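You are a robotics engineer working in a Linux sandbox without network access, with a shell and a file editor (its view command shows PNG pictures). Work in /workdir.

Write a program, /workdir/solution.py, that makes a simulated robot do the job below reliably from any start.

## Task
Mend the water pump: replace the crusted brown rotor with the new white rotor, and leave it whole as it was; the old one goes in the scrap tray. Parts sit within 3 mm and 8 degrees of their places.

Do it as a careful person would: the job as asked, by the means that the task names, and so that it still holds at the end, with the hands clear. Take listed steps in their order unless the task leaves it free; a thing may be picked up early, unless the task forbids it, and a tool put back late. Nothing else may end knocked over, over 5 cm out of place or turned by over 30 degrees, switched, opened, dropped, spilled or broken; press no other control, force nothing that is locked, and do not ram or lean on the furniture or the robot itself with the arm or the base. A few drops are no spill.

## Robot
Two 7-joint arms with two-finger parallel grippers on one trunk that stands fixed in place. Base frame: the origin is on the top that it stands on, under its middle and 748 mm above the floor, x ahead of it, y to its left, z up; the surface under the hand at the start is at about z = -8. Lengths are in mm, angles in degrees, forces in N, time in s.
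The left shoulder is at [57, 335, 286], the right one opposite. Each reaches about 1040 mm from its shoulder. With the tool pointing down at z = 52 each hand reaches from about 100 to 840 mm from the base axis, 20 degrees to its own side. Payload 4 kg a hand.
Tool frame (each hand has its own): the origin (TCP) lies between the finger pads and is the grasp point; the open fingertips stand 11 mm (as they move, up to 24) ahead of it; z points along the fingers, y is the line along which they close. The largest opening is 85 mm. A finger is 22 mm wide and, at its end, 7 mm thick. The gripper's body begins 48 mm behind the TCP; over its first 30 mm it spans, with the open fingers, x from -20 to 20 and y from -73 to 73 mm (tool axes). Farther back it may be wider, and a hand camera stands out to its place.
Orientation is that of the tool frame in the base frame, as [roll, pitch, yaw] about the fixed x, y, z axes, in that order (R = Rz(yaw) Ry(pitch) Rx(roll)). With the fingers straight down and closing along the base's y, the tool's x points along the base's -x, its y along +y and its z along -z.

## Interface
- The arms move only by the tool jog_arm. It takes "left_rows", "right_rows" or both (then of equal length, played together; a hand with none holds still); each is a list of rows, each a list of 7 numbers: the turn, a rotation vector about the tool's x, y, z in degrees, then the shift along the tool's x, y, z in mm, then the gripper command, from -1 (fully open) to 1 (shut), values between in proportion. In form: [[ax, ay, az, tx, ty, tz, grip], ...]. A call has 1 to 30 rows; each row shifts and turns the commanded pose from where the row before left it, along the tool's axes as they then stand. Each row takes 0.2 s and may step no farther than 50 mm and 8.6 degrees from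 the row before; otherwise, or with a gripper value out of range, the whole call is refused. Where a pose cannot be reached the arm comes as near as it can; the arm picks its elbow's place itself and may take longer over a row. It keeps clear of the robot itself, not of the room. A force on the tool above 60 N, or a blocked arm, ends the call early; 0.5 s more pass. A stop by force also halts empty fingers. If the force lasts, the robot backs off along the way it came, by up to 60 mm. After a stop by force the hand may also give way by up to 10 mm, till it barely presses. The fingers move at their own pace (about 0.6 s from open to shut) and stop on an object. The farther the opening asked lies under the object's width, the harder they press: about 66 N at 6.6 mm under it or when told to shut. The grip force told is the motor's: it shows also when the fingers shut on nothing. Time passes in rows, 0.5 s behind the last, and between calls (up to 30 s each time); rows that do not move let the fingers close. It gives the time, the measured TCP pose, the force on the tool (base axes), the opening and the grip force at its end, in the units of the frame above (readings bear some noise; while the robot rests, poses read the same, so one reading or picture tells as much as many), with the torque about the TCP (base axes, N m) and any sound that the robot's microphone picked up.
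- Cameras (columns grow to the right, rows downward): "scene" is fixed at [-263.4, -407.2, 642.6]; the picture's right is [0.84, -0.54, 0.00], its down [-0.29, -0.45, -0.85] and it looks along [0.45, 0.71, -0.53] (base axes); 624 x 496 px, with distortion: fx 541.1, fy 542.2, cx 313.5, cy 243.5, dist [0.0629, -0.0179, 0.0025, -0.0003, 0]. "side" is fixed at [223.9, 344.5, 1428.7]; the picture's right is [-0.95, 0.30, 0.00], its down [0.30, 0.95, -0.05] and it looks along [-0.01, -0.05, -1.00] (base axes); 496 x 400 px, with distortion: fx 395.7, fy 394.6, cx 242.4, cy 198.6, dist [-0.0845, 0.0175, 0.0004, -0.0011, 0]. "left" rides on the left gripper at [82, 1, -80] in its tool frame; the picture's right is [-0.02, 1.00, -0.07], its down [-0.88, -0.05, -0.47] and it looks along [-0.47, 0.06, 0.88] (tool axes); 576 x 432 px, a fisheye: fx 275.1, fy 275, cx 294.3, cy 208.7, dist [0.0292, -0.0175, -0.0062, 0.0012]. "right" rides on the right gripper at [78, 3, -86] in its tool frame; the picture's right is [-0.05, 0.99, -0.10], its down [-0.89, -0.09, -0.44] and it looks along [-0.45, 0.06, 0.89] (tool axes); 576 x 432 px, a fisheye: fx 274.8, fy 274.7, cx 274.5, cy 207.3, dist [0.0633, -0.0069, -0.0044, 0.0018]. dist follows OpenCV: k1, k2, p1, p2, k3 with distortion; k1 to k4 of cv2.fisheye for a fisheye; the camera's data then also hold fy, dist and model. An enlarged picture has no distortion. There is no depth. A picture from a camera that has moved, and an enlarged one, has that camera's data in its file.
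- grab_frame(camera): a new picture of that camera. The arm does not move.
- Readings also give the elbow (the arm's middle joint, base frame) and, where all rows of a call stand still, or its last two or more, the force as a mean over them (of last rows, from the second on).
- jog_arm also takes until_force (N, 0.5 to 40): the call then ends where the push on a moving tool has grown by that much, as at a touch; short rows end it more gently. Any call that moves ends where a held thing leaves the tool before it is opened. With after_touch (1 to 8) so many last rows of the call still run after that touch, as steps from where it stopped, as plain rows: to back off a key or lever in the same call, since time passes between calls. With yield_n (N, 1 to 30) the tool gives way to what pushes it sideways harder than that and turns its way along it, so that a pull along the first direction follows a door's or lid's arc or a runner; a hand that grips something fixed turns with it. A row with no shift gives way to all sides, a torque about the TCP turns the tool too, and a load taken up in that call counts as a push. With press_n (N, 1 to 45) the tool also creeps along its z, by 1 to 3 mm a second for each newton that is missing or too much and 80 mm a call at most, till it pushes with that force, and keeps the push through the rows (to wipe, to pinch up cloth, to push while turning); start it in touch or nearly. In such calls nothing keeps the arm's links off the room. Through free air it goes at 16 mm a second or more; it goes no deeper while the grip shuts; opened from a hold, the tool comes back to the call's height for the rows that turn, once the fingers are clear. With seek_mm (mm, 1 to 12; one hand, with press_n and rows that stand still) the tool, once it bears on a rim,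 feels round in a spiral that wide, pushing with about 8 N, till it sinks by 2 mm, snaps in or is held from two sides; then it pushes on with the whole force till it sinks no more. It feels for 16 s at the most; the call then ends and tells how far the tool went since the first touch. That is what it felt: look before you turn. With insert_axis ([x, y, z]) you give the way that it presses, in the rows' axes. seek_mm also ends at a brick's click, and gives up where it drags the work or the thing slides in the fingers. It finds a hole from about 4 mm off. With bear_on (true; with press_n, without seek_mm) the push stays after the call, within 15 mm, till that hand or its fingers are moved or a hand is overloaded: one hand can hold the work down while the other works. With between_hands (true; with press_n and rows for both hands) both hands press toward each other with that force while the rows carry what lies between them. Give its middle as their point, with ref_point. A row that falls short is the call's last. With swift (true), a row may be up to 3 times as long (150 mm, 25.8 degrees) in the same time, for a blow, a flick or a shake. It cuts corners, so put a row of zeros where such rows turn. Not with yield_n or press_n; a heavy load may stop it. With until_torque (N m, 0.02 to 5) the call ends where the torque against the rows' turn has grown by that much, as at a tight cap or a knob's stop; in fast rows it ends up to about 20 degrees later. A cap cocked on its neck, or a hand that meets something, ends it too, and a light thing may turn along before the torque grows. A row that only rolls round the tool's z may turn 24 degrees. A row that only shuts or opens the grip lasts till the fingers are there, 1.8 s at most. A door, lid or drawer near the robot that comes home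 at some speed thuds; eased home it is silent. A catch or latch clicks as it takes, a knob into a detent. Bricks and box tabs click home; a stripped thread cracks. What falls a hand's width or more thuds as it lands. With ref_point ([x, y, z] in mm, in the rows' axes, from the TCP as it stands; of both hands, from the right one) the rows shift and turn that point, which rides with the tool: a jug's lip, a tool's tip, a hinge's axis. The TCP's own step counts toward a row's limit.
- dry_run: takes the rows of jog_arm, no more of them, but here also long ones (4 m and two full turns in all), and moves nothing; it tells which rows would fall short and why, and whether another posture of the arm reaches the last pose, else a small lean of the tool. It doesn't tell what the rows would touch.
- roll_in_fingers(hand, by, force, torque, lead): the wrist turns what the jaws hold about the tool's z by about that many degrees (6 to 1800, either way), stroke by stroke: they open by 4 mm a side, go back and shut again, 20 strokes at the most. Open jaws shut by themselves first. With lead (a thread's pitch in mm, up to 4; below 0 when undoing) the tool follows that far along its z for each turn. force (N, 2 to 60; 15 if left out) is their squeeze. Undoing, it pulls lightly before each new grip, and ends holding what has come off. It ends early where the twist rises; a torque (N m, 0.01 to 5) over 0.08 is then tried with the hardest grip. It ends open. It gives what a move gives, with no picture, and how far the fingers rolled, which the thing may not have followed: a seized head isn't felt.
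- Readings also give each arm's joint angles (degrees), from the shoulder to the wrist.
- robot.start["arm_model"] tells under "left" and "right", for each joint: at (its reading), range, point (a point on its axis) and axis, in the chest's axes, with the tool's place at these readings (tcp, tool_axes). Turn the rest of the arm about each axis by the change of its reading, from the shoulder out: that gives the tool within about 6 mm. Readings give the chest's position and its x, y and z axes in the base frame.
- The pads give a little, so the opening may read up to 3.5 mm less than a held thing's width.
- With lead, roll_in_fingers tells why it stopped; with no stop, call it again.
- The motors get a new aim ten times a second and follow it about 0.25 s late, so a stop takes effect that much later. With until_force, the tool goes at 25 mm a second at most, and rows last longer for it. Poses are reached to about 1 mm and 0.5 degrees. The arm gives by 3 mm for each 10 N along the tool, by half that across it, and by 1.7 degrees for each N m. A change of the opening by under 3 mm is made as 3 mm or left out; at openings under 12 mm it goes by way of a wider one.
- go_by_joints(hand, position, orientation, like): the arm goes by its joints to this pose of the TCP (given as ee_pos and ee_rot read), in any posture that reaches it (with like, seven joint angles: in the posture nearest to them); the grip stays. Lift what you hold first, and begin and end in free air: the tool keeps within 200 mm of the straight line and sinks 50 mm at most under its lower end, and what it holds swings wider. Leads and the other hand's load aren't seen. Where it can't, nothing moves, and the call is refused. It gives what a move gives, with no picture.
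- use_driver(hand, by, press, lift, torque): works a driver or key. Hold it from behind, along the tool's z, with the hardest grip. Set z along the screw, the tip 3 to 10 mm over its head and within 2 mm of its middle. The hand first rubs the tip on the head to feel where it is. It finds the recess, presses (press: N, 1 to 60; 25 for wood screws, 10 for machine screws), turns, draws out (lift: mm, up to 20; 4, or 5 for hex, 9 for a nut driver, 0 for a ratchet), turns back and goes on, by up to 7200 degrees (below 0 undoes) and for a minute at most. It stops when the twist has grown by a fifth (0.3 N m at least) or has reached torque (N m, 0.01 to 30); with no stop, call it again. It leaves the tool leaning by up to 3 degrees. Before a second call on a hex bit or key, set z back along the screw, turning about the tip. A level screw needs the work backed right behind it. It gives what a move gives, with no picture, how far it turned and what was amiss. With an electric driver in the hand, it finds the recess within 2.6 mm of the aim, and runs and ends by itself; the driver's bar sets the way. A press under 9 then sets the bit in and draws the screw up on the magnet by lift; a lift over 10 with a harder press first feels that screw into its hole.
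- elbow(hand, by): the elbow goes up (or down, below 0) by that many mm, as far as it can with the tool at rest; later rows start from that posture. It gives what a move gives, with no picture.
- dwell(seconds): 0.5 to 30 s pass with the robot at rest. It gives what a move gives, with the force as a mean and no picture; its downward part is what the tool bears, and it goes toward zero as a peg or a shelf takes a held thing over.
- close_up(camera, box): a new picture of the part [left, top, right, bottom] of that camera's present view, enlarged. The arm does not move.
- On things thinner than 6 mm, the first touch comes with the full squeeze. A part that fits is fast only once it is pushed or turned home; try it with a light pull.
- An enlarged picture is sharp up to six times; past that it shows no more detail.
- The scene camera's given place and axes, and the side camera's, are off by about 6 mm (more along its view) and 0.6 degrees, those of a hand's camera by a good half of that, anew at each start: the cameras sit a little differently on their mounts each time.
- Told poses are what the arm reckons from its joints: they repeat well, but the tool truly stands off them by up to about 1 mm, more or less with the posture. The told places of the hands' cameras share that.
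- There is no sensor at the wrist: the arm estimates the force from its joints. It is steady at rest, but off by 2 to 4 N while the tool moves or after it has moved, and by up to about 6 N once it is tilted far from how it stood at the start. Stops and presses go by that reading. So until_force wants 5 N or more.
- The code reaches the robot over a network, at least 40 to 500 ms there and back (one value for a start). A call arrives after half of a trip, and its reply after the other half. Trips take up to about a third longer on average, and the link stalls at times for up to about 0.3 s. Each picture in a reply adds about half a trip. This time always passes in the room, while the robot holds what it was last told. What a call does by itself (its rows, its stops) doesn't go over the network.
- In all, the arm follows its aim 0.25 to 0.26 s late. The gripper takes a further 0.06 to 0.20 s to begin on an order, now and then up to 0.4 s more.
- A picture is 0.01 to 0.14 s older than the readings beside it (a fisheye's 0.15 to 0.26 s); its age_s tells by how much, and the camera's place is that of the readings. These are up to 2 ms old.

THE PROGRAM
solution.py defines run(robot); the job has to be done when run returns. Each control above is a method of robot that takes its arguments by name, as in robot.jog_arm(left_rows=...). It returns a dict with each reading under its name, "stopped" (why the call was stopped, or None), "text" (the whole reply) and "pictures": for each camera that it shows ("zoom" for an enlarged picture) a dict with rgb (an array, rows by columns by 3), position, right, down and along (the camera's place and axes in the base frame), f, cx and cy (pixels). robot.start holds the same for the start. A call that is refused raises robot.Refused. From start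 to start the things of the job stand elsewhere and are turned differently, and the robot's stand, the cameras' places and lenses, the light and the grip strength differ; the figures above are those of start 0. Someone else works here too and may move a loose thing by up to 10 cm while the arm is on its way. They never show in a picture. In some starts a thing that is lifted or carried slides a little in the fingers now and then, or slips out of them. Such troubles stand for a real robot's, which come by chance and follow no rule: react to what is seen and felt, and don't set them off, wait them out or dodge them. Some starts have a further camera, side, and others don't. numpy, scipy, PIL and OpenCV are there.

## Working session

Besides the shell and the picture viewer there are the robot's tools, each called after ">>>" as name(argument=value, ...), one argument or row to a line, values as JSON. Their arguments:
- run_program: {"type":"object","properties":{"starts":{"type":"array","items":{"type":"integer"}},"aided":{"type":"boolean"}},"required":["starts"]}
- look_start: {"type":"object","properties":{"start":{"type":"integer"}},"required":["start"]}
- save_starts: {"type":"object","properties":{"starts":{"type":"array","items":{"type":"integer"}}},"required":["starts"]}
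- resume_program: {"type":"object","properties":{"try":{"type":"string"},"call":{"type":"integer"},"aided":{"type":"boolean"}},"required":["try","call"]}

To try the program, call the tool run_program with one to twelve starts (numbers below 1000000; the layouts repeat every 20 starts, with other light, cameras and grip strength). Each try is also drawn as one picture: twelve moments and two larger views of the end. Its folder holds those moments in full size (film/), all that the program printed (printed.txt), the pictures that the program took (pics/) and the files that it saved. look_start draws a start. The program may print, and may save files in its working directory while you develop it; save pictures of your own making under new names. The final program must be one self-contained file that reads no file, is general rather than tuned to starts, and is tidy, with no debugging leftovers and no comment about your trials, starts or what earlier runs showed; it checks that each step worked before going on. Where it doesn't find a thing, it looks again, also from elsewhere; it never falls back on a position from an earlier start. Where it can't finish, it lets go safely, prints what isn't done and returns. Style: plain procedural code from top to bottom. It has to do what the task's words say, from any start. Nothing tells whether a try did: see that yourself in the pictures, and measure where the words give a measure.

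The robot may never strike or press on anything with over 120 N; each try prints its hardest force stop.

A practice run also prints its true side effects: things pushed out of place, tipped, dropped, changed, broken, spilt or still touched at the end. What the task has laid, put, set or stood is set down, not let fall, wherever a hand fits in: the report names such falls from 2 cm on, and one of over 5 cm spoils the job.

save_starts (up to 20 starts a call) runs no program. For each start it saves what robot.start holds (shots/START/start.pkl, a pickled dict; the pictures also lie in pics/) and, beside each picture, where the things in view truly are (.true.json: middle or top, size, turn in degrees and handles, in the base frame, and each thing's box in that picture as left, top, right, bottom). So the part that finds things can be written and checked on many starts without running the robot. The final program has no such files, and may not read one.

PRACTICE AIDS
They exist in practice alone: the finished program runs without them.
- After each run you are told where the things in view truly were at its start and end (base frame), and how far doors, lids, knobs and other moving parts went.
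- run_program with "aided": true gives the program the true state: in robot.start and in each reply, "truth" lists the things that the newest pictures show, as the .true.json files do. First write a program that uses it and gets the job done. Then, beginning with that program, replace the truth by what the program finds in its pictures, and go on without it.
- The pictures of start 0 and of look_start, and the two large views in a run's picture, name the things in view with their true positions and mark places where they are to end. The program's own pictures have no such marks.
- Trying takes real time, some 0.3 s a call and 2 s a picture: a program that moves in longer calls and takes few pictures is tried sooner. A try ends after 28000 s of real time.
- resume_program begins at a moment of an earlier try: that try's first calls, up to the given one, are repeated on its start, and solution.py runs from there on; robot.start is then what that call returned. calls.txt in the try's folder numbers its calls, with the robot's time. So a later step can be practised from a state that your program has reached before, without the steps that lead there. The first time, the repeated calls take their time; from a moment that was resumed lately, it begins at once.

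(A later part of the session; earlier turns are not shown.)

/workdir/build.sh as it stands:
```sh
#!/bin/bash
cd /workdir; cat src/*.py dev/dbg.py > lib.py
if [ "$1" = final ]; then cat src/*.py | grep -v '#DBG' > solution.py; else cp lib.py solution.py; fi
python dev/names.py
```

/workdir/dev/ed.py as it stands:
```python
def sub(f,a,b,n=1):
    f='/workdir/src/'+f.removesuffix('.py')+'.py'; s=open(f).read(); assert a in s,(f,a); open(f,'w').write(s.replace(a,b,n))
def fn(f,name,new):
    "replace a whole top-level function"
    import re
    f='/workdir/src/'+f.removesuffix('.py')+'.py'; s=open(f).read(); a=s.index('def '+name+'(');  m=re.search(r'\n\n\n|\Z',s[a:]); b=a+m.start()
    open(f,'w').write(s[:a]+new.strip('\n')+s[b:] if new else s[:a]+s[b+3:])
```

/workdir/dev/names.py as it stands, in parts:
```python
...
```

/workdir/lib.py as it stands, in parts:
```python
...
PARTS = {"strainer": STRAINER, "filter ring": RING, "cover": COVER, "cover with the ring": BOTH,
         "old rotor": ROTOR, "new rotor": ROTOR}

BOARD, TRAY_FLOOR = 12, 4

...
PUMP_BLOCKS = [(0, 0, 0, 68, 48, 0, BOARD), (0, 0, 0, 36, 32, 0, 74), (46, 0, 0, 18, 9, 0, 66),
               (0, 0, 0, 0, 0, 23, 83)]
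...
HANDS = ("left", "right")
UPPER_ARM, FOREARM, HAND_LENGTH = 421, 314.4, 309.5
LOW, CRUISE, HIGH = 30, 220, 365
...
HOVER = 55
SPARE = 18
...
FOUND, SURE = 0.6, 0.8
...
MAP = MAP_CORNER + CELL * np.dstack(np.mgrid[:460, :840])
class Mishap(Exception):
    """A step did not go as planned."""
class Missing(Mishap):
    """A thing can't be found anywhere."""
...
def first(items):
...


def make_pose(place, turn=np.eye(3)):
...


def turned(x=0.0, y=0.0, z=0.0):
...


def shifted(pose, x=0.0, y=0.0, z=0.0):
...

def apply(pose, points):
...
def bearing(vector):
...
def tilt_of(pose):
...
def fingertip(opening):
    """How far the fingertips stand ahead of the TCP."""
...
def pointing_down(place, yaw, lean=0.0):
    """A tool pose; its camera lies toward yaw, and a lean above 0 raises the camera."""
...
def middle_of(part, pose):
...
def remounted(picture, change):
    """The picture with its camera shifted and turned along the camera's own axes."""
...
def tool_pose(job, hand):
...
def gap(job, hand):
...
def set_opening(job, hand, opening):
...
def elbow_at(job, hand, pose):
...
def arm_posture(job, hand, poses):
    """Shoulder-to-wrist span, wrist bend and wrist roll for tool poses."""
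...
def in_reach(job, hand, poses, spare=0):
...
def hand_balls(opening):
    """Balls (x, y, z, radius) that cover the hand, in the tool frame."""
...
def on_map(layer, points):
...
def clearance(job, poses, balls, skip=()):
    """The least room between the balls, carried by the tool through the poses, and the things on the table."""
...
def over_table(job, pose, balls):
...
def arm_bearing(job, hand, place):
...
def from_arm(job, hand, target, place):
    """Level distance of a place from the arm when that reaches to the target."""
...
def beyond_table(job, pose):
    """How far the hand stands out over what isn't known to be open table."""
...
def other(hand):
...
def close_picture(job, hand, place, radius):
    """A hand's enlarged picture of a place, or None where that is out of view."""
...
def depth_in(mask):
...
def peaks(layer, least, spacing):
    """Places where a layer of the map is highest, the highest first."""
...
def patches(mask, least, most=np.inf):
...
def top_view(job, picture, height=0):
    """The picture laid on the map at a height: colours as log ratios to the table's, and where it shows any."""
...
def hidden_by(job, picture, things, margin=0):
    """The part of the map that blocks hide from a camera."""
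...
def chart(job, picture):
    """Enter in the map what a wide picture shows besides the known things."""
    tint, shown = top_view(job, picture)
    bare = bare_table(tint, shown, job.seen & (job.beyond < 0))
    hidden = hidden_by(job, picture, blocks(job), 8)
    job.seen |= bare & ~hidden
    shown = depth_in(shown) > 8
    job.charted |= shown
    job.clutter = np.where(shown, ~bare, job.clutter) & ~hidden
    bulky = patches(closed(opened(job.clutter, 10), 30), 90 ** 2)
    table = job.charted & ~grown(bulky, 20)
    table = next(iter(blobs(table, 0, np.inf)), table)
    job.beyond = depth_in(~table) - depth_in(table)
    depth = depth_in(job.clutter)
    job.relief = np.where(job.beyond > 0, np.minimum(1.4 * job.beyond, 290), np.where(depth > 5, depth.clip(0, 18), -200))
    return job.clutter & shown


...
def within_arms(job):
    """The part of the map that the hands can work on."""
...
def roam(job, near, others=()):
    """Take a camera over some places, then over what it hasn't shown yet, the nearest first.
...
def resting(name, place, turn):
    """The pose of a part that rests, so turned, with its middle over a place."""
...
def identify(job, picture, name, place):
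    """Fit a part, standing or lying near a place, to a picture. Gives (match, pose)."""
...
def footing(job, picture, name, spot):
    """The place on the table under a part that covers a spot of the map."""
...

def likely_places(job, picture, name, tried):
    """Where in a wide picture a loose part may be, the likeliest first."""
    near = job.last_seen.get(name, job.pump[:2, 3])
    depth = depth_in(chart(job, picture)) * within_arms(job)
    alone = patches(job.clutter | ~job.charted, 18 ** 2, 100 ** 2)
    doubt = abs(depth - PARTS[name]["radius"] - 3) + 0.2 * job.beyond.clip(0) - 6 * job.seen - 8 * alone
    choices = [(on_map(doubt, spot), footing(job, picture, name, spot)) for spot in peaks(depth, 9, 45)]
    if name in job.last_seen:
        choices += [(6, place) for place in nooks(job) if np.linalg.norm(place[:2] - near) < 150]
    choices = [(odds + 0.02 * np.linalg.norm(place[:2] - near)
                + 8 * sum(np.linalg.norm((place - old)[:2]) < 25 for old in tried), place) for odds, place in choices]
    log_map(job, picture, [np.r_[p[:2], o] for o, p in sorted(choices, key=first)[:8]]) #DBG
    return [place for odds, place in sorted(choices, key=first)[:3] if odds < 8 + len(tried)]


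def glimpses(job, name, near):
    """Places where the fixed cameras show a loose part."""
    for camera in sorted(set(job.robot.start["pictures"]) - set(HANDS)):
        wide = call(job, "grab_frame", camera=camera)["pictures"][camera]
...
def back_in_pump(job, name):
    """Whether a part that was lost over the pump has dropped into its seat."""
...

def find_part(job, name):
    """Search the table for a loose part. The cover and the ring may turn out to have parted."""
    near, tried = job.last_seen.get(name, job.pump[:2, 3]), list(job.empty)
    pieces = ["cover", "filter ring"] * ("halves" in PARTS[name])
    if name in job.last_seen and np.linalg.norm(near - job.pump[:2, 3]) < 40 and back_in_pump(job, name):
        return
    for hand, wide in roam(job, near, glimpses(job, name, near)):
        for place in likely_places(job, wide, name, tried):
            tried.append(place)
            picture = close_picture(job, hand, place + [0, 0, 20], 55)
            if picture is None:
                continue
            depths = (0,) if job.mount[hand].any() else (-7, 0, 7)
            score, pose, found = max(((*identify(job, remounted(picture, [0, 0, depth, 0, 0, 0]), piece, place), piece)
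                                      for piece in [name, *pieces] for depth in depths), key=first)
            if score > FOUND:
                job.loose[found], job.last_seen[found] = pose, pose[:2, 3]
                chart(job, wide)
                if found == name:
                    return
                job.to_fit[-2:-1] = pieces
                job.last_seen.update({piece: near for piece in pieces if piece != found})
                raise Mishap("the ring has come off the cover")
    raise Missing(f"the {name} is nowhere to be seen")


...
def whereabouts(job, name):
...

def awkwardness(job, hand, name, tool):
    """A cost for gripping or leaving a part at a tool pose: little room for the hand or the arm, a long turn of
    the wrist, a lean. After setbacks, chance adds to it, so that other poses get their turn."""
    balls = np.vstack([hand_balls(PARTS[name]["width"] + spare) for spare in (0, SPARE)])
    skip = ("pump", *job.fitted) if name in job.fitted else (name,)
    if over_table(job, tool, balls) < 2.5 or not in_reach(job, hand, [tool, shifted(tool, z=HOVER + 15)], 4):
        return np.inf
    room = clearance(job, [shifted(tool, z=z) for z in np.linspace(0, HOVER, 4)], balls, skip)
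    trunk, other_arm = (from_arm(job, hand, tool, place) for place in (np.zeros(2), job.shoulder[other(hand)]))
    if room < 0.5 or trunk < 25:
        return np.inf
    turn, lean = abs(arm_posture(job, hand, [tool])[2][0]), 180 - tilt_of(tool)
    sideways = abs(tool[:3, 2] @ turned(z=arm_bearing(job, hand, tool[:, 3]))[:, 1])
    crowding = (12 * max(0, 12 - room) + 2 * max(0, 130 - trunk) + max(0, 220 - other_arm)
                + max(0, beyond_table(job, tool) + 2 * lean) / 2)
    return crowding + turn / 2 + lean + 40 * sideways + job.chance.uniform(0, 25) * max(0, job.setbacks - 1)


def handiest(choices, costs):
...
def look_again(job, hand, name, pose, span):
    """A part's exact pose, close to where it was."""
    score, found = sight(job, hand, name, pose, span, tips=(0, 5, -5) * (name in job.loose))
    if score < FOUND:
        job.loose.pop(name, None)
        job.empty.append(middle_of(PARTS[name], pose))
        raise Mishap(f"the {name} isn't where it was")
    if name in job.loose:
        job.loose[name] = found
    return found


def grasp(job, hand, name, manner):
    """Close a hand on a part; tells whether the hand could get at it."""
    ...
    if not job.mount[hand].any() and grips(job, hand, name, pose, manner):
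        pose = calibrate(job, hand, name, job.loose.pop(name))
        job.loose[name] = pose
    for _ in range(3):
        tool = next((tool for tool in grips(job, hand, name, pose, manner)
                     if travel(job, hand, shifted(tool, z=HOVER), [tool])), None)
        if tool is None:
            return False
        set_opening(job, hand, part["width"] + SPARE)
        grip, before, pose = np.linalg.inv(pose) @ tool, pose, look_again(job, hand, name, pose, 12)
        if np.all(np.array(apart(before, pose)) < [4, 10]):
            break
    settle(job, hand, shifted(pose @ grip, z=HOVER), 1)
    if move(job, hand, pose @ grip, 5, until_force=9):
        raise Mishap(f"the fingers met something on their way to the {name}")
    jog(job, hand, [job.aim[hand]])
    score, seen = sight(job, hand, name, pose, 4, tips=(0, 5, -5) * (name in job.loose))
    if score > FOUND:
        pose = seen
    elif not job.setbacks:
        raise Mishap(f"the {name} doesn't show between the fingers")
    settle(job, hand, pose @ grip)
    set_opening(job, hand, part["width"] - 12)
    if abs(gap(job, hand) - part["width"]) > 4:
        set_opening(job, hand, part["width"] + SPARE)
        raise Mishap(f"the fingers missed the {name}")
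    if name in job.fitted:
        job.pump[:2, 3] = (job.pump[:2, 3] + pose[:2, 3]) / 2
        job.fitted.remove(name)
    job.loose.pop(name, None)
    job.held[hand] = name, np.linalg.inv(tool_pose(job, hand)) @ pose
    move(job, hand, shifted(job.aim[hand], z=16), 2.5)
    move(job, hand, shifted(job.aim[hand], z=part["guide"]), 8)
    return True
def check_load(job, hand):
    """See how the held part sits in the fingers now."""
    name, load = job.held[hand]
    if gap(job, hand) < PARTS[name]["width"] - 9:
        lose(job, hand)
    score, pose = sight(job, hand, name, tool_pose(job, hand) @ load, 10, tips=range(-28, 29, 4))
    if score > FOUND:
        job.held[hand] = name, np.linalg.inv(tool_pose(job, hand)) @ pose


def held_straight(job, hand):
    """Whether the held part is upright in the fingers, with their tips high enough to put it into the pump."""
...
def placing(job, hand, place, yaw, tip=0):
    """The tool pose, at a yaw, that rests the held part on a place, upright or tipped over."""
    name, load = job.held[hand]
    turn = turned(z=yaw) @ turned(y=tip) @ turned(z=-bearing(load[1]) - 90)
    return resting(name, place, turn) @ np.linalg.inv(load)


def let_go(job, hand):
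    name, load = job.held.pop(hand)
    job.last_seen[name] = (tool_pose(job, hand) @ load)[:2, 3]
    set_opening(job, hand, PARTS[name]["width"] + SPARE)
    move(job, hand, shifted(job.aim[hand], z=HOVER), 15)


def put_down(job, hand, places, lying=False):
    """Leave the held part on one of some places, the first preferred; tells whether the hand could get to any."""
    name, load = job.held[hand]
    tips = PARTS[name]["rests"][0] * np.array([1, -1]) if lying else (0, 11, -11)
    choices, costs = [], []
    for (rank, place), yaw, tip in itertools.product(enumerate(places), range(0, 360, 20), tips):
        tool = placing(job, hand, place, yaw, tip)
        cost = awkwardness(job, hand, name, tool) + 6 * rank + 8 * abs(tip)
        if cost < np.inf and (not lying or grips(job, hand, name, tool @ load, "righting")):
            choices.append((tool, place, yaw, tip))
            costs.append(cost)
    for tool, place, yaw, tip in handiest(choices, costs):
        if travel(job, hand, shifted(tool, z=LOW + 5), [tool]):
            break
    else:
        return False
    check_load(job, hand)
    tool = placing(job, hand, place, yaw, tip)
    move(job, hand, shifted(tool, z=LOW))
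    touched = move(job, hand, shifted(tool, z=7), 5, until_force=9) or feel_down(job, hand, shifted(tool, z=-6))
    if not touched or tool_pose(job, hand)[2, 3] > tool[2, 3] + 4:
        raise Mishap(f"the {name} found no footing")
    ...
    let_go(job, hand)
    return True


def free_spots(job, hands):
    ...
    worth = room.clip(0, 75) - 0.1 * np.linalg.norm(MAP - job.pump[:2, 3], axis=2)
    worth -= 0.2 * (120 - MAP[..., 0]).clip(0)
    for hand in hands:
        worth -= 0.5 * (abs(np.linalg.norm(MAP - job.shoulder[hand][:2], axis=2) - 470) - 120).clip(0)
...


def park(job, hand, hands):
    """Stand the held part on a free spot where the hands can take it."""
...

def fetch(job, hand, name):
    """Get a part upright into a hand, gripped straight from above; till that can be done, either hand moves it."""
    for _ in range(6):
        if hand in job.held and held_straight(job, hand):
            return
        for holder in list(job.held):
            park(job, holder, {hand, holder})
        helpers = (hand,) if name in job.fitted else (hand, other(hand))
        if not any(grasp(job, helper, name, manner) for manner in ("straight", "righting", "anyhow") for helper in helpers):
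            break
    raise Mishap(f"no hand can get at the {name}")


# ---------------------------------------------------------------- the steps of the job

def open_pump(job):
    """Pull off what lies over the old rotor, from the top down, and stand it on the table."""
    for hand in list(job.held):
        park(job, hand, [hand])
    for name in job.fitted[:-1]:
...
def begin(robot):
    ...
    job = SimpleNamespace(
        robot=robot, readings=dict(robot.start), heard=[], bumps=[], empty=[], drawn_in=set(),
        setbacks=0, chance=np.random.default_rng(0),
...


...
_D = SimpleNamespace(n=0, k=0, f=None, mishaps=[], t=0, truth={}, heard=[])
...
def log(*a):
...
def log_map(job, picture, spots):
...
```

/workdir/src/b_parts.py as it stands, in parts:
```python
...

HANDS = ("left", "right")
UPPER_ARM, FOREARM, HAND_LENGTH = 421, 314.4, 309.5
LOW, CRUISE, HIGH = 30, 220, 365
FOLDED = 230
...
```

```bash
cd /workdir && cp -r src src_025 && cd dev && python - <<'E'
from ed import *
# ---- grips
fn('i_task','awkwardness','''
def endwise(load):
    """Whether the fingers close along the axis of a part that has this pose in the tool frame."""
    return abs(load[1, 2]) > 0.7


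def width_of(name, load):
    return PARTS[name]["height" if endwise(load) else "width"]


def awkwardness(job, hand, name, tool, load):
    """A cost for gripping or leaving a part at a tool pose: little room for the hand or the arm, a long turn of
    the wrist, a lean. After setbacks, chance adds to it, so that other poses get their turn."""
    balls = np.vstack([hand_balls(width_of(name, load) + spare) for spare in (0, SPARE)])
    skip = ("pump", *job.fitted) if name in job.fitted else (name,)
    if over_table(job, tool, balls) < 2.5 or not in_reach(job, hand, [tool, shifted(tool, z=HOVER + 15)], 4):
        return np.inf
    room = clearance(job, [shifted(tool, z=z) for z in np.linspace(0, HOVER, 4)], balls, skip)
    trunk, other_arm = (from_arm(job, hand, tool, place) for place in (np.zeros(2), job.shoulder[other(hand)]))
    if room < 0.5 or trunk < 25:
        return np.inf
    turn, lean = abs(arm_posture(job, hand, [tool])[2][0]), 180 - tilt_of(tool)
    sideways = abs(tool[:3, 2] @ turned(z=arm_bearing(job, hand, tool[:, 3]))[:, 1])
    forearm = np.linspace(apply(tool, [0, 0, -HAND_LENGTH]), elbow_at(job, hand, tool), 8)
    overhang = np.minimum(on_map(job.beyond, forearm) + 60, TALLEST + 45 - forearm[:, 2]).max()
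    crowding = (12 * max(0, 12 - room) + 2 * max(0, 130 - trunk) + max(0, 220 - other_arm)
                + max(0, beyond_table(job, tool) + lean) / 2 + 4 * max(0, overhang))
    return crowding + turn / 2 + lean + 40 * sideways + job.chance.uniform(0, 25) * max(0, job.setbacks - 1)
''')
fn('i_task','grips','''
def approaches(job, hand, name, pose, manner):
    """Orientations in which a tool can close on a part, each with its lean away from the best for that manner."""
    tilt, heading = tilt_of(pose), bearing(pose[:, 2])
    if manner == "endwise":
        return [(turned(z=heading + 90 * side) @ turned(x=180 + side * (tilt - 90)) @ turned(y=lean), lean)
                for side in (1, -1) for lean in range(-48, 49, 12) if 55 < tilt < 125]
    if manner != "anyhow" and (manner == "straight") != (tilt < 6):
        return []
    best = (tilt if tilt < 110 else tilt - 90) / 2 * (manner == "righting")
    if 6 < tilt < 174:
        ways = [(heading, -1), (heading + 180, 1)]
    elif "vanes" in PARTS[name]:
        ways = [(bearing(pose[:, 0]) + turn, 1) for turn in range(0, 360, 60 if manner == "straight" else 15)]
    else:
        ways = itertools.product(arm_bearing(job, hand, job.pump[:, 3]) + np.arange(0, 360, 20), (1, -1)[:1 + (best > 0)])
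    leans = (0,) if manner == "straight" else (0, 6, -6, 12, -12, 24, -24)
    return [(pointing_down(0, yaw, side * (best + lean))[:3, :3], lean) for yaw, side in ways for lean in leans]


def grips(job, hand, name, pose, manner):
    """Tool poses in which the hand can grip a part, the handiest first. The manner is "straight" from above,
    "righting" (leaning so that the part can be turned up by a quarter), "anyhow" across it, or "endwise"."""
    part, tools, costs = PARTS[name], [], []
    height, bite = {"straight": (part["hold"], part["bite"]),
                    "endwise": (part["height"] / 2, 2.5)}.get(manner, (part["waist"], part["bite"]))
    for turn, lean in approaches(job, hand, name, pose, manner):
        width = width_of(name, turn.T @ pose[:3, :3])
        tool = make_pose(apply(pose, [0, 0, height]), turn) @ make_pose([0, 0, bite - fingertip(width)])
        standing = shifted(np.linalg.inv(pose) @ tool, z=job.table)
        if manner != "righting" or tilt_of(pose) > 110 or over_table(job, standing, hand_balls(width)) > 3:
            tools.append(tool)
            costs.append(awkwardness(job, hand, name, tool, np.linalg.inv(tool) @ pose) + 3 * abs(lean))
    return handiest(tools, costs)
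''')
sub('i_task','''        set_opening(job, hand, part["width"] + SPARE)
        grip, before, pose = np.linalg.inv(pose) @ tool, pose, look_again(job, hand, name, pose, 12)
''','''        grip, width = np.linalg.inv(pose) @ tool, width_of(name, np.linalg.inv(tool) @ pose)
        set_opening(job, hand, width + SPARE)
        before, pose = pose, look_again(job, hand, name, pose, 12)
''')
sub('i_task','''    set_opening(job, hand, part["width"] - 12)
    if abs(gap(job, hand) - part["width"]) > 4:
        set_opening(job, hand, part["width"] + SPARE)
''','''    set_opening(job, hand, width - 12)
    if abs(gap(job, hand) - width) > 4.5:
        set_opening(job, hand, width + SPARE)
''')
sub('i_task','''gap(job, hand) < PARTS[name]["width"] - 9''','''gap(job, hand) < width_of(name, load) - 9''')
sub('i_task','''turned(z=-bearing(load[1]) - 90)''','''turned(z=-bearing(load[0 if endwise(load) else 1]) - 90)''')
sub('i_task','''set_opening(job, hand, PARTS[name]["width"] + SPARE)''','''set_opening(job, hand, width_of(name, load) + SPARE)''')
sub('i_task','''awkwardness(job, hand, name, tool) + 6 * rank''','''awkwardness(job, hand, name, tool, load) + 6 * rank''')
fn('i_task','fetch','''
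def fetch(job, hand, name):
    """Get a part upright into a hand, gripped straight from above; till that can be done, either hand moves it."""
    for _ in range(7):
        if hand in job.held and held_straight(job, hand):
            return
        for holder in list(job.held):
            park(job, holder, {hand, holder})
        if grasp(job, hand, name, "straight"):
            continue
        if name in job.fitted:
            break
        if tilt_of(job.loose[name]) < 6:
            job.shunned.append(job.loose[name][:2, 3])
        if not any(grasp(job, helper, name, manner) for manner in ("straight", "righting", "anyhow", "endwise")
                   for helper in (hand, other(hand))):
            break
    raise Mishap(f"no hand can get at the {name}")
''')
sub('i_task','''    worth -= 0.2 * (120 - MAP[..., 0]).clip(0)
''','''    worth -= 0.2 * (abs(MAP[..., 0] - 210) - 90).clip(0)
    for place in job.shunned:
        worth -= 0.5 * (110 - np.linalg.norm(MAP - place, axis=2)).clip(0)
''')
sub('y_begin','bumps=[], empty=[],','bumps=[], shunned=[], empty=[],')
sub('b_parts','BOARD, TRAY_FLOOR = 12, 4','BOARD, TRAY_FLOOR, TALLEST = 12, 4, 290')
sub('g_map','1.4 * job.beyond, 290)','1.4 * job.beyond, TALLEST)')
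# ---- search
fn('h_find','nooks','''
def nooks(job, picture):
    """Places in the tray and close round the pump, which a picture shows but the map doesn't."""
    x, y, yaw, length, width = job.tray
    corners = np.array([[a, b, 1] for a in (-1, 1) for b in (-1, 1)])
    quarter = [(55, 22, BOARD), (19, 44, BOARD), (82, 21, 0), (21, 62, 0), (62, 60, 0)]
    places = np.vstack([apply(make_pose([x, y, job.table], turned(z=yaw)), corners * [0.4 * length, 0.4 * width, TRAY_FLOOR]),
                        *(apply(job.pump, corners * place) for place in quarter)])
    hidden = hidden_by(job, picture, [(*job.pump[:2, 3], bearing(job.pump[:, 0]), *PUMP_BLOCKS[1][3:])])
    return places[on_map(top_view(job, picture)[1] & ~hidden, places)]
''')
fn('h_find','likely_places','''
def likely_places(job, picture, name, tried):
    """Where in a wide picture a loose part may be, the likeliest first."""
    def rated(odds, place):
        return (odds + 0.02 * np.linalg.norm(place[:2] - near)
                + 8 * sum(np.linalg.norm((place - old) * [1, 1, 1.8]) < 25 for old in tried), place)

    near = job.last_seen.get(name, job.pump[:2, 3])
    depth = depth_in(chart(job, picture)) * within_arms(job)
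    alone = patches(job.clutter | ~job.charted, 18 ** 2, 100 ** 2)
    doubt = abs(depth - PARTS[name]["radius"] - 3) + 0.2 * job.beyond.clip(0) - 6 * job.seen - 8 * alone
    choices = [rated(on_map(doubt, spot), footing(job, picture, name, spot)) for spot in peaks(depth, 9, 45)]
    choices = [choice for choice in sorted(choices, key=first)[:3] if choice[0] < 8 + len(tried)]
    if name in job.last_seen:
        choices += [choice for choice in (rated(5, place) for place in nooks(job, picture)) if choice[0] < 9 + len(tried) / 8]
    log_map(job, picture, [np.r_[p[:2], o] for o, p in sorted(choices, key=first)[:8]]) #DBG
    return [place for _, place in sorted(choices, key=first)]
''')
fn('h_find','find_part','''
def recognise(job, hand, names, place):
    """The best (match, pose, name) of some parts in a new picture of a place."""
    picture = close_picture(job, hand, place + [0, 0, 20], 55)
    depths = (0,) if job.mount[hand].any() else (-7, 0, 7)
    return max(((*identify(job, remounted(picture, [0, 0, depth, 0, 0, 0]), name, place), name)
                for name in names for depth in depths if picture), key=first, default=(0, None, None))


def find_part(job, name):
    """Search the table for a loose part. The cover and the ring may turn out to have parted."""
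    pump = job.pump[:2, 3]
    near, tried = job.last_seen.get(name, pump), list(job.empty)
    pieces = ["cover", "filter ring"] * ("halves" in PARTS[name])
    from_pump = np.linalg.norm(near - pump) if name in job.last_seen else np.inf
    if from_pump < 40 and back_in_pump(job, name):
        return
    over_pump = [pump - CAMERA_OUT * turned(z=arm_bearing(job, job.main, pump))[:2, 0]] * int(from_pump < 200)
    for hand, wide in roam(job, near, itertools.chain(over_pump, glimpses(job, name, near))):
        fits = [(0, None, None)]
        for place in likely_places(job, wide, name, tried):
            if fits[-1][0] < SURE - 0.08:
                tried.append(place)
                fits.append(recognise(job, hand, [name, *pieces], place))
        score, pose, found = max(fits, key=first)
        if score > FOUND:
            job.loose[found], job.last_seen[found] = pose, pose[:2, 3]
            chart(job, wide)
            if found == name:
                return
            job.to_fit[-2:-1] = pieces
            job.last_seen.update({piece: near for piece in pieces if piece != found})
            raise Mishap("the ring has come off the cover")
    raise Missing(f"the {name} is nowhere to be seen")
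''')
sub('b_parts','UPPER_ARM, FOREARM, HAND_LENGTH = 421, 314.4, 309.5','UPPER_ARM, FOREARM, HAND_LENGTH, CAMERA_OUT = 421, 314.4, 309.5, 80')
sub('i_task','job.empty.append(middle_of(PARTS[name], pose))','job.empty.append(np.r_[middle_of(PARTS[name], pose)[:2], job.table])')
s=open('dbg.py').read()
s+='''
DROPS = int(open("/workdir/dev/drops").read()) if False else 0
_D.drops = 0; _D.rng = None
_call0 = call
def call(job, control, **a):
    if _D.rng is None: _D.rng = np.random.default_rng(int(abs(job.robot.start["pictures"].get("scene", {"position": [1]})["position"][0]) * 1000) + SEED)
    hand = next(iter(job.held), None)
    rows = a.get("%s_rows" % hand)
    if control == "jog_arm" and rows and _D.drops < DROPS:
        p = (1 / 22 if "rotor" in job.held[hand][0] else 1 / 90) / (1 + 1.5 * _D.drops)
        for k, row in enumerate(rows):
            if np.linalg.norm(row[3:6]) > 4 and _D.rng.random() < p:
                rows = [list(r) for r in rows[:k + 2]]; grip = rows[0][6]
                for r in rows[k:]: r[6] = 1 - 2 * (gap(job, hand) + 5) / 85
                _call0(job, control, **{hand + "_rows": rows})
                r = dict(_call0(job, control, **{hand + "_rows": [[0] * 6 + [grip]]}))
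                if gap(job, hand) > job.opening[hand] + 4:
                    r["stopped"] = "dev drop failed"; return r
                _D.drops += 1; log("DEV DROP", job.held[hand][0], tool_pose(job, hand))
                r["stopped"] = "the held thing left the tool"; return r
    return _call0(job, control, **a)
'''
s=s.replace('DROPS = int(open("/workdir/dev/drops").read()) if False else 0','DROPS, SEED = 2, 0')
open('dbg.py','w').write(s)
E
cd .. && ./build.sh && python - <<'E'
from lib import *
pose=resting("new rotor",np.array([200,0,0.]),turned(z=40)@turned(y=81))
for t,l in approaches(None,None,"new rotor",pose,"endwise"):
    if l==0: print(t[:,1],pose[:3,2],t[:,2])
E
```

```text
unused set()
[0.75661316 0.63487383 0.15643447] [0.75661316 0.63487383 0.15643447] [ 0.11983575  0.10055414 -0.98768834]
[-0.75661316 -0.63487383 -0.15643447] [0.75661316 0.63487383 0.15643447] [ 0.11983575  0.10055414 -0.98768834]
```

```bash
cd /workdir/dev && python - <<'E'
from ed import *
fn('i_task','fetch','''
def fetch(job, hand, name):
    """Get a part upright into a hand, gripped straight from above; till that can be done, either hand moves it."""
    for _ in range(7):
        if hand in job.held and held_straight(job, hand):
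            return
        for holder in list(job.held):
            park(job, holder, {hand, holder})
        pose, helpers = whereabouts(job, name), (hand,) if name in job.fitted else (hand, other(hand))
        if not any(grasp(job, helper, name, manner) for manner in MANNERS for helper in helpers):
            break
        if hand not in job.held and tilt_of(pose) < 6:
            job.shunned.append(pose[:2, 3])
    raise Mishap(f"no hand can get at the {name}")
''')
sub('b_parts','HANDS = ("left", "right")\n','HANDS = ("left", "right")\nMANNERS = ("straight", "righting", "anyhow", "endwise")\n')
E
cd .. && ./build.sh
```

```text
unused set()
```

>>> run_program(
  starts=[160,161,162,163,164,165,167,168,170,171,172,173],
  aided=true,
)

```text
start 160: the program ran to its end; ended at 472 s after 291 calls; force stops 0; side effects: none; picture: runs/026_start160/film.png
truly, at the start (base frame, mm): new white rotor middle [86.0, 566.0, 16.0], turned 37.0 degrees; filter ring middle [244.0, 227.0, 100.0], turned -83.0 degrees; chamber cover middle [244.0, 227.0, 88.0], turned -83.0 degrees; strainer middle [244.0, 227.0, 90.0], turned -83.0 degrees; pump scrap top [319.0, -64.0, -4.0], turned -98.0 degrees; scrap tray middle [319.0, -64.0, 5.0], turned -98.0 degrees; rotor rest middle [243.0, 513.0, 0.0], turned -77.0 degrees; pump leaflet middle [556.0, 346.0, 130.0], turned -78.0 degrees
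truly, at the end (base frame, mm): new white rotor middle [244.0, 228.0, 66.0], turned -84.0 degrees; filter ring middle [244.0, 228.0, 100.0], turned -83.0 degrees; chamber cover middle [244.0, 227.0, 88.0], turned -83.0 degrees; strainer middle [244.0, 227.0, 90.0], turned -83.0 degrees; crusted brown rotor middle [321.0, -62.0, 20.0], turned -140.0 degrees; pump scrap top [319.0, -64.0, -4.0], turned -98.0 degrees; rotor rest middle [243.0, 513.0, 0.0], turned -77.0 degrees; scrap tray middle [319.0, -64.0, 5.0], turned -98.0 degrees
The pump is mended and the old rotor is in the scrap tray.
calls 291 t 471.5 heard 73:pop 92:pop 263:snap 280:snap | mishaps 121:the old rotor left the fingers

start 161: the program ran to its end; ended at 974 s after 507 calls; force stops 0; side effects: none; picture: runs/026_start161/film.png
truly, at the start (base frame, mm): new white rotor middle [165.0, 297.0, 21.0], turned -136.0 degrees; filter ring middle [274.0, 106.0, 105.0], turned -101.0 degrees; chamber cover middle [274.0, 106.0, 93.0], turned -101.0 degrees; strainer middle [274.0, 106.0, 95.0], turned -101.0 degrees; pump scrap top [122.0, -123.0, 1.0], turned -71.0 degrees; pump leaflet middle [545.0, 52.0, 126.0], turned -99.0 degrees; rotor rest middle [347.0, 389.0, 5.0], turned -103.0 degrees; scrap tray middle [122.0, -123.0, 11.0], turned -71.0 degrees
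truly, at the end (base frame, mm): new white rotor middle [274.0, 107.0, 71.0], turned -39.0 degrees; filter ring middle [274.0, 106.0, 105.0], turned -101.0 degrees; chamber cover middle [274.0, 106.0, 93.0], turned -101.0 degrees; strainer middle [274.0, 106.0, 95.0], turned -101.0 degrees; crusted brown rotor middle [123.0, -122.0, 25.0], turned 160.0 degrees; pump scrap top [122.0, -123.0, 1.0], turned -71.0 degrees; scrap tray middle [122.0, -123.0, 11.0], turned -71.0 degrees
The pump is mended and the old rotor is in the scrap tray.
calls 497 t 973.4 heard 62:pop 82:pop 466:snap 486:snap | mishaps 114:the old rotor left the fingers 164:the old rotor left the fingers 283:a pose was out of reach

start 162: the program ran to its end; ended at 430 s after 246 calls; force stops 0; side effects: none; picture: runs/026_start162/film.png
truly, at the start (base frame, mm): new white rotor middle [188.0, 296.0, 22.0], turned 156.0 degrees; filter ring middle [209.0, 118.0, 106.0], turned -89.0 degrees; chamber cover middle [209.0, 118.0, 94.0], turned -89.0 degrees; strainer middle [209.0, 118.0, 96.0], turned -89.0 degrees; pump scrap top [206.0, -155.0, 2.0], turned -78.0 degrees; pump leaflet middle [496.0, 53.0, 131.0], turned -82.0 degrees; rotor rest middle [224.0, 459.0, 6.0], turned -89.0 degrees; scrap tray middle [206.0, -155.0, 13.0], turned -78.0 degrees
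truly, at the end (base frame, mm): new white rotor middle [209.0, 119.0, 72.0], turned -150.0 degrees; filter ring middle [375.0, -238.0, 19.0], turned 20.0 degrees; chamber cover middle [209.0, 118.0, 94.0], turned -179.0 degrees; strainer middle [274.0, -27.0, 22.0], turned -101.0 degrees; crusted brown rotor middle [206.0, -153.0, 26.0], turned -140.0 degrees; pump scrap top [206.0, -155.0, 2.0], turned -78.0 degrees; rotor rest middle [224.0, 459.0, 6.0], turned -89.0 degrees; pump leaflet middle [496.0, 53.0, 131.0], turned -82.0 degrees; scrap tray middle [206.0, -155.0, 13.0], turned -78.0 degrees
Stopped, as no hand can get at the filter ring. Not done: the filter ring isn't fitted; the strainer isn't fitted.
calls 246 t 430.2 heard 54:pop 74:pop 229:snap | mishaps 78:the cover with the ring left the fingers 83:the ring has come off the cover 243:no hand can get at the filter ring 244:no hand can get at the filter ring 245:no hand can get at the filter ring 246:no hand can get at the filter ring 246:no hand can get at the filter ring 246:no hand can get at the filter ring

start 163: the program ran to its end; ended at 220 s after 118 calls; force stops 0; side effects: none; picture: runs/026_start163/film.png
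truly, at the start (base frame, mm): new white rotor middle [247.0, 204.0, 17.0], turned 140.0 degrees; filter ring middle [211.0, 98.0, 101.0], turned -97.0 degrees; chamber cover middle [211.0, 98.0, 89.0], turned -97.0 degrees; strainer middle [211.0, 98.0, 91.0], turned -97.0 degrees; pump scrap top [220.0, -134.0, -3.0], turned -78.0 degrees; pump leaflet middle [494.0, 125.0, 137.0], turned -90.0 degrees; scrap tray middle [220.0, -134.0, 6.0], turned -78.0 degrees; rotor rest middle [197.0, 427.0, 1.0], turned -126.0 degrees
truly, at the end (base frame, mm): new white rotor middle [247.0, 204.0, 17.0], turned 140.0 degrees; filter ring middle [210.0, 99.0, 101.0], turned -97.0 degrees; chamber cover middle [211.0, 98.0, 89.0], turned -97.0 degrees; strainer middle [211.0, 98.0, 92.0], turned -101.0 degrees; pump scrap top [220.0, -134.0, -3.0], turned -78.0 degrees; rotor rest middle [197.0, 427.0, 1.0], turned -126.0 degrees; pump leaflet middle [494.0, 125.0, 137.0], turned -90.0 degrees; scrap tray middle [220.0, -134.0, 6.0], turned -78.0 degrees
Stopped, as the cover with the ring isn't where it was. Not done: the old rotor isn't in the scrap tray; the new rotor isn't fitted; the cover with the ring isn't fitted; the strainer isn't fitted.
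calls 118 t 220.0 heard 61:pop | mishaps 63:the strainer left the fingers 90:the cover with the ring isn't where it was 94:the cover with the ring isn't where it was 98:the cover with the ring isn't where it was 102:the cover with the ring isn't where it was 107:the cover with the ring isn't where it was 112:the cover with the ring isn't where it was 117:the cover with the ring isn't where it was

start 164: the program ran to its end; ended at 353 s after 241 calls; force stops 0; side effects: none; picture: runs/026_start164/film.png
truly, at the start (base frame, mm): new white rotor middle [260.0, 73.0, 15.0], turned -145.0 degrees; filter ring middle [254.0, -65.0, 99.0], turned -75.0 degrees; chamber cover middle [254.0, -65.0, 87.0], turned -75.0 degrees; strainer middle [254.0, -65.0, 89.0], turned -75.0 degrees; pump scrap top [204.0, -301.0, -6.0], turned -105.0 degrees; pump leaflet middle [550.0, -61.0, 128.0], turned -60.0 degrees; scrap tray middle [204.0, -301.0, 4.0], turned -105.0 degrees
truly, at the end (base frame, mm): new white rotor middle [255.0, -65.0, 65.0], turned 165.0 degrees; filter ring middle [254.0, -65.0, 99.0], turned -75.0 degrees; chamber cover middle [254.0, -65.0, 87.0], turned -75.0 degrees; strainer middle [254.0, -65.0, 89.0], turned -167.0 degrees; crusted brown rotor middle [207.0, -303.0, 18.0], turned -80.0 degrees; pump scrap top [204.0, -301.0, -6.0], turned -105.0 degrees; scrap tray middle [204.0, -301.0, 4.0], turned -105.0 degrees; pump leaflet middle [550.0, -61.0, 128.0], turned -60.0 degrees
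The pump is mended and the old rotor is in the scrap tray.
calls 241 t 353.0 heard 61:pop 105:pop 208:snap 237:snap | mishaps 63:dev drop failed 69:the strainer found no footing 75:the strainer found no footing 81:the strainer found no footing 87:the strainer found no footing 89:the strainer left the fingers 129:the old rotor left the fingers

start 165: the program ran to its end; ended at 649 s after 380 calls; force stops 0; side effects: none; picture: runs/026_start165/film.png
truly, at the start (base frame, mm): new white rotor middle [153.0, 148.0, 21.0], turned -27.0 degrees; filter ring middle [220.0, 191.0, 105.0], turned -79.0 degrees; chamber cover middle [220.0, 191.0, 93.0], turned -79.0 degrees; strainer middle [220.0, 191.0, 95.0], turned -79.0 degrees; pump scrap top [173.0, -35.0, 1.0], turned -48.0 degrees; pump leaflet middle [476.0, 222.0, 139.0], turned -69.0 degrees; scrap tray middle [173.0, -35.0, 11.0], turned -48.0 degrees
truly, at the end (base frame, mm): new white rotor middle [220.0, 192.0, 71.0], turned 102.0 degrees; filter ring middle [219.0, 191.0, 105.0], turned -79.0 degrees; chamber cover middle [220.0, 191.0, 93.0], turned -79.0 degrees; strainer middle [220.0, 191.0, 95.0], turned -78.0 degrees; crusted brown rotor middle [172.0, -32.0, 25.0], turned -120.0 degrees; pump scrap top [173.0, -35.0, 1.0], turned -48.0 degrees; rotor rest middle [102.0, 484.0, 5.0], turned -132.0 degrees; scrap tray middle [173.0, -35.0, 11.0], turned -48.0 degrees; pump leaflet middle [476.0, 222.0, 139.0], turned -69.0 degrees
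The pump is mended and the old rotor is in the scrap tray.
calls 380 t 648.5 heard 65:pop 83:pop 352:snap 376:snap | mishaps 107:the old rotor left the fingers 151:the new rotor left the fingers

start 167: the program ran to its end; ended at 449 s after 275 calls; force stops 0; side effects: none; picture: runs/026_start167/film.png
truly, at the start (base frame, mm): new white rotor middle [190.0, 245.0, 19.0], turned -93.0 degrees; filter ring middle [199.0, 104.0, 103.0], turned -90.0 degrees; chamber cover middle [199.0, 104.0, 91.0], turned -90.0 degrees; strainer middle [199.0, 104.0, 93.0], turned -90.0 degrees; pump scrap top [231.0, -178.0, -1.0], turned -73.0 degrees; pump leaflet middle [514.0, 63.0, 125.0], turned -80.0 degrees; scrap tray middle [231.0, -178.0, 10.0], turned -73.0 degrees
truly, at the end (base frame, mm): new white rotor middle [200.0, 105.0, 69.0], turned -87.0 degrees; filter ring middle [199.0, 104.0, 103.0], turned -90.0 degrees; chamber cover middle [199.0, 104.0, 91.0], turned -90.0 degrees; strainer middle [199.0, 104.0, 93.0], turned -90.0 degrees; crusted brown rotor middle [231.0, -176.0, 23.0], turned -140.0 degrees; pump scrap top [231.0, -178.0, -1.0], turned -73.0 degrees; scrap tray middle [231.0, -178.0, 10.0], turned -73.0 degrees; rotor rest middle [180.0, 352.0, 3.0], turned -105.0 degrees; pump leaflet middle [514.0, 63.0, 125.0], turned -80.0 degrees
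The pump is mended and the old rotor is in the scrap tray.
calls 275 t 448.6 heard 63:pop 83:pop 234:snap 260:snap | mishaps 116:the old rotor left the fingers

start 168: the program ran to its end; ended at 528 s after 340 calls; force stops 0; side effects: none; picture: runs/026_start168/film.png
truly, at the start (base frame, mm): new white rotor middle [148.0, 251.0, 22.0], turned 31.0 degrees; filter ring middle [212.0, 263.0, 106.0], turned -82.0 degrees; chamber cover middle [212.0, 263.0, 94.0], turned -82.0 degrees; strainer middle [212.0, 263.0, 96.0], turned -82.0 degrees; pump scrap top [136.0, -65.0, 1.0], turned -122.0 degrees; pump leaflet middle [448.0, 355.0, 140.0], turned -74.0 degrees; scrap tray middle [136.0, -65.0, 11.0], turned -122.0 degrees; rotor rest middle [112.0, 583.0, 6.0], turned -42.0 degrees
truly, at the end (base frame, mm): new white rotor middle [213.0, 263.0, 72.0], turned -81.0 degrees; filter ring middle [212.0, 262.0, 106.0], turned -80.0 degrees; chamber cover middle [212.0, 263.0, 94.0], turned -76.0 degrees; strainer middle [212.0, 263.0, 96.0], turned -85.0 degrees; crusted brown rotor middle [137.0, -63.0, 25.0], turned -80.0 degrees; pump scrap top [136.0, -65.0, 1.0], turned -122.0 degrees; rotor rest middle [112.0, 583.0, 6.0], turned -42.0 degrees; scrap tray middle [136.0, -65.0, 11.0], turned -122.0 degrees; pump leaflet middle [448.0, 355.0, 140.0], turned -74.0 degrees
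The pump is mended and the old rotor is in the scrap tray.
calls 340 t 527.8 heard 61:pop 80:pop 279:snap 301:snap 321:pop 328:snap | mishaps 104:the old rotor left the fingers 143:the new rotor doesn't show between the fingers 173:the new rotor left the fingers 223:the new rotor has slid in the fingers 307:the strainer isn't in the pump

start 170: the program ran to its end; ended at 471 s after 284 calls; force stops 0; side effects: none; picture: runs/026_start170/film.png
truly, at the start (base frame, mm): new white rotor middle [150.0, 269.0, 20.0], turned 102.0 degrees; filter ring middle [201.0, 130.0, 105.0], turned -78.0 degrees; chamber cover middle [201.0, 130.0, 93.0], turned -78.0 degrees; strainer middle [201.0, 130.0, 95.0], turned -78.0 degrees; pump scrap top [193.0, -214.0, 1.0], turned -50.0 degrees; pump leaflet middle [475.0, 229.0, 138.0], turned -80.0 degrees; rotor rest middle [164.0, 473.0, 4.0], turned -98.0 degrees
truly, at the end (base frame, mm): new white rotor middle [201.0, 129.0, 70.0], turned 105.0 degrees; filter ring middle [201.0, 130.0, 105.0], turned -77.0 degrees; chamber cover middle [201.0, 130.0, 93.0], turned -77.0 degrees; strainer middle [201.0, 130.0, 95.0], turned -84.0 degrees; crusted brown rotor middle [195.0, -214.0, 25.0], turned -20.0 degrees; pump scrap top [193.0, -214.0, 1.0], turned -50.0 degrees; rotor rest middle [164.0, 473.0, 4.0], turned -98.0 degrees; scrap tray middle [193.0, -214.0, 11.0], turned -50.0 degrees
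The pump is mended and the old rotor is in the scrap tray.
calls 284 t 470.1 heard 65:pop 85:pop 251:snap 277:snap | mishaps

start 171: the program ran to its end; ended at 346 s after 178 calls; force stops 0; side effects: none; picture: runs/026_start171/film.png
truly, at the start (base frame, mm): new white rotor middle [235.0, -76.0, 22.0], turned 156.0 degrees; filter ring middle [250.0, -278.0, 106.0], turned -81.0 degrees; chamber cover middle [250.0, -278.0, 94.0], turned -81.0 degrees; strainer middle [250.0, -278.0, 96.0], turned -81.0 degrees; pump scrap top [279.0, -564.0, 2.0], turned -108.0 degrees; pump leaflet middle [465.0, -182.0, 140.0], turned -65.0 degrees; scrap tray middle [279.0, -564.0, 12.0], turned -108.0 degrees
truly, at the end (base frame, mm): new white rotor middle [235.0, -76.0, 22.0], turned 156.0 degrees; filter ring middle [243.0, -137.0, 28.0], turned -66.0 degrees; chamber cover middle [244.0, -138.0, 16.0], turned -66.0 degrees; strainer middle [159.0, -138.0, 22.0], turned -89.0 degrees; crusted brown rotor middle [318.0, -161.0, 11.0], turned -123.0 degrees; pump scrap top [279.0, -564.0, 2.0], turned -108.0 degrees; pump leaflet middle [465.0, -182.0, 140.0], turned -65.0 degrees; scrap tray middle [279.0, -564.0, 12.0], turned -108.0 degrees; rotor rest middle [226.0, 55.0, 6.0], turned -137.0 degrees
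Stopped, as no hand can get at the old rotor. Not done: the old rotor isn't in the scrap tray; the new rotor isn't fitted; the cover with the ring isn't fitted; the strainer isn't fitted.
calls 178 t 344.7 heard 79:pop 100:pop 131:thud | mishaps 131:the old rotor left the fingers 154:the old rotor left the fingers 163:no hand can get at the old rotor 166:no hand can get at the old rotor 169:no hand can get at the old rotor 172:no hand can get at the old rotor 175:no hand can get at the old rotor 178:no hand can get at the old rotor

start 172: the program ran to its end; ended at 691 s after 401 calls; force stops 0; side effects: none; picture: runs/026_start172/film.png
truly, at the start (base frame, mm): new white rotor middle [113.0, 168.0, 16.0], turned 178.0 degrees; filter ring middle [185.0, 130.0, 100.0], turned -76.0 degrees; chamber cover middle [185.0, 130.0, 88.0], turned -76.0 degrees; strainer middle [185.0, 130.0, 90.0], turned -76.0 degrees; pump scrap top [256.0, -206.0, -4.0], turned -85.0 degrees; pump leaflet middle [492.0, 253.0, 124.0], turned -80.0 degrees
truly, at the end (base frame, mm): new white rotor middle [185.0, 129.0, 66.0], turned -15.0 degrees; filter ring middle [185.0, 130.0, 100.0], turned -76.0 degrees; chamber cover middle [185.0, 130.0, 88.0], turned -76.0 degrees; strainer middle [185.0, 130.0, 90.0], turned -75.0 degrees; crusted brown rotor middle [260.0, -203.0, 20.0], turned 0.0 degrees; pump scrap top [256.0, -206.0, -4.0], turned -85.0 degrees; scrap tray middle [256.0, -206.0, 5.0], turned -85.0 degrees; rotor rest middle [59.0, 483.0, 0.0], turned -126.0 degrees; pump leaflet middle [492.0, 253.0, 124.0], turned -80.0 degrees
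The pump is mended and the old rotor is in the scrap tray.
calls 399 t 690.6 heard 58:pop 77:pop 363:snap 395:snap | mishaps 105:the old rotor left the fingers 237:the new rotor left the fingers

start 173: the program ran to its end; ended at 398 s after 267 calls; force stops 0; side effects: none; picture: runs/026_start173/film.png
truly, at the start (base frame, mm): new white rotor middle [85.0, 223.0, 21.0], turned 78.0 degrees; filter ring middle [165.0, 140.0, 106.0], turned -76.0 degrees; chamber cover middle [165.0, 140.0, 94.0], turned -76.0 degrees; strainer middle [165.0, 140.0, 96.0], turned -76.0 degrees; pump scrap top [182.0, -52.0, 1.0], turned -90.0 degrees; pump leaflet middle [410.0, 312.0, 124.0], turned -61.0 degrees; scrap tray middle [182.0, -52.0, 11.0], turned -90.0 degrees; rotor rest middle [114.0, 490.0, 5.0], turned -127.0 degrees
truly, at the end (base frame, mm): new white rotor middle [164.0, 140.0, 71.0], turned -135.0 degrees; filter ring middle [164.0, 140.0, 106.0], turned -77.0 degrees; chamber cover middle [165.0, 140.0, 94.0], turned -77.0 degrees; strainer middle [165.0, 140.0, 96.0], turned -76.0 degrees; crusted brown rotor middle [183.0, -52.0, 25.0], turned -120.0 degrees; pump scrap top [182.0, -52.0, 1.0], turned -90.0 degrees; rotor rest middle [114.0, 490.0, 5.0], turned -127.0 degrees; scrap tray middle [182.0, -52.0, 11.0], turned -90.0 degrees; pump leaflet middle [410.0, 312.0, 124.0], turned -61.0 degrees
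The pump is mended and the old rotor is in the scrap tray.
calls 267 t 397.5 heard 61:pop 82:pop 239:snap 263:snap | mishaps 84:the cover with the ring left the fingers 149:the new rotor left the fingers
```

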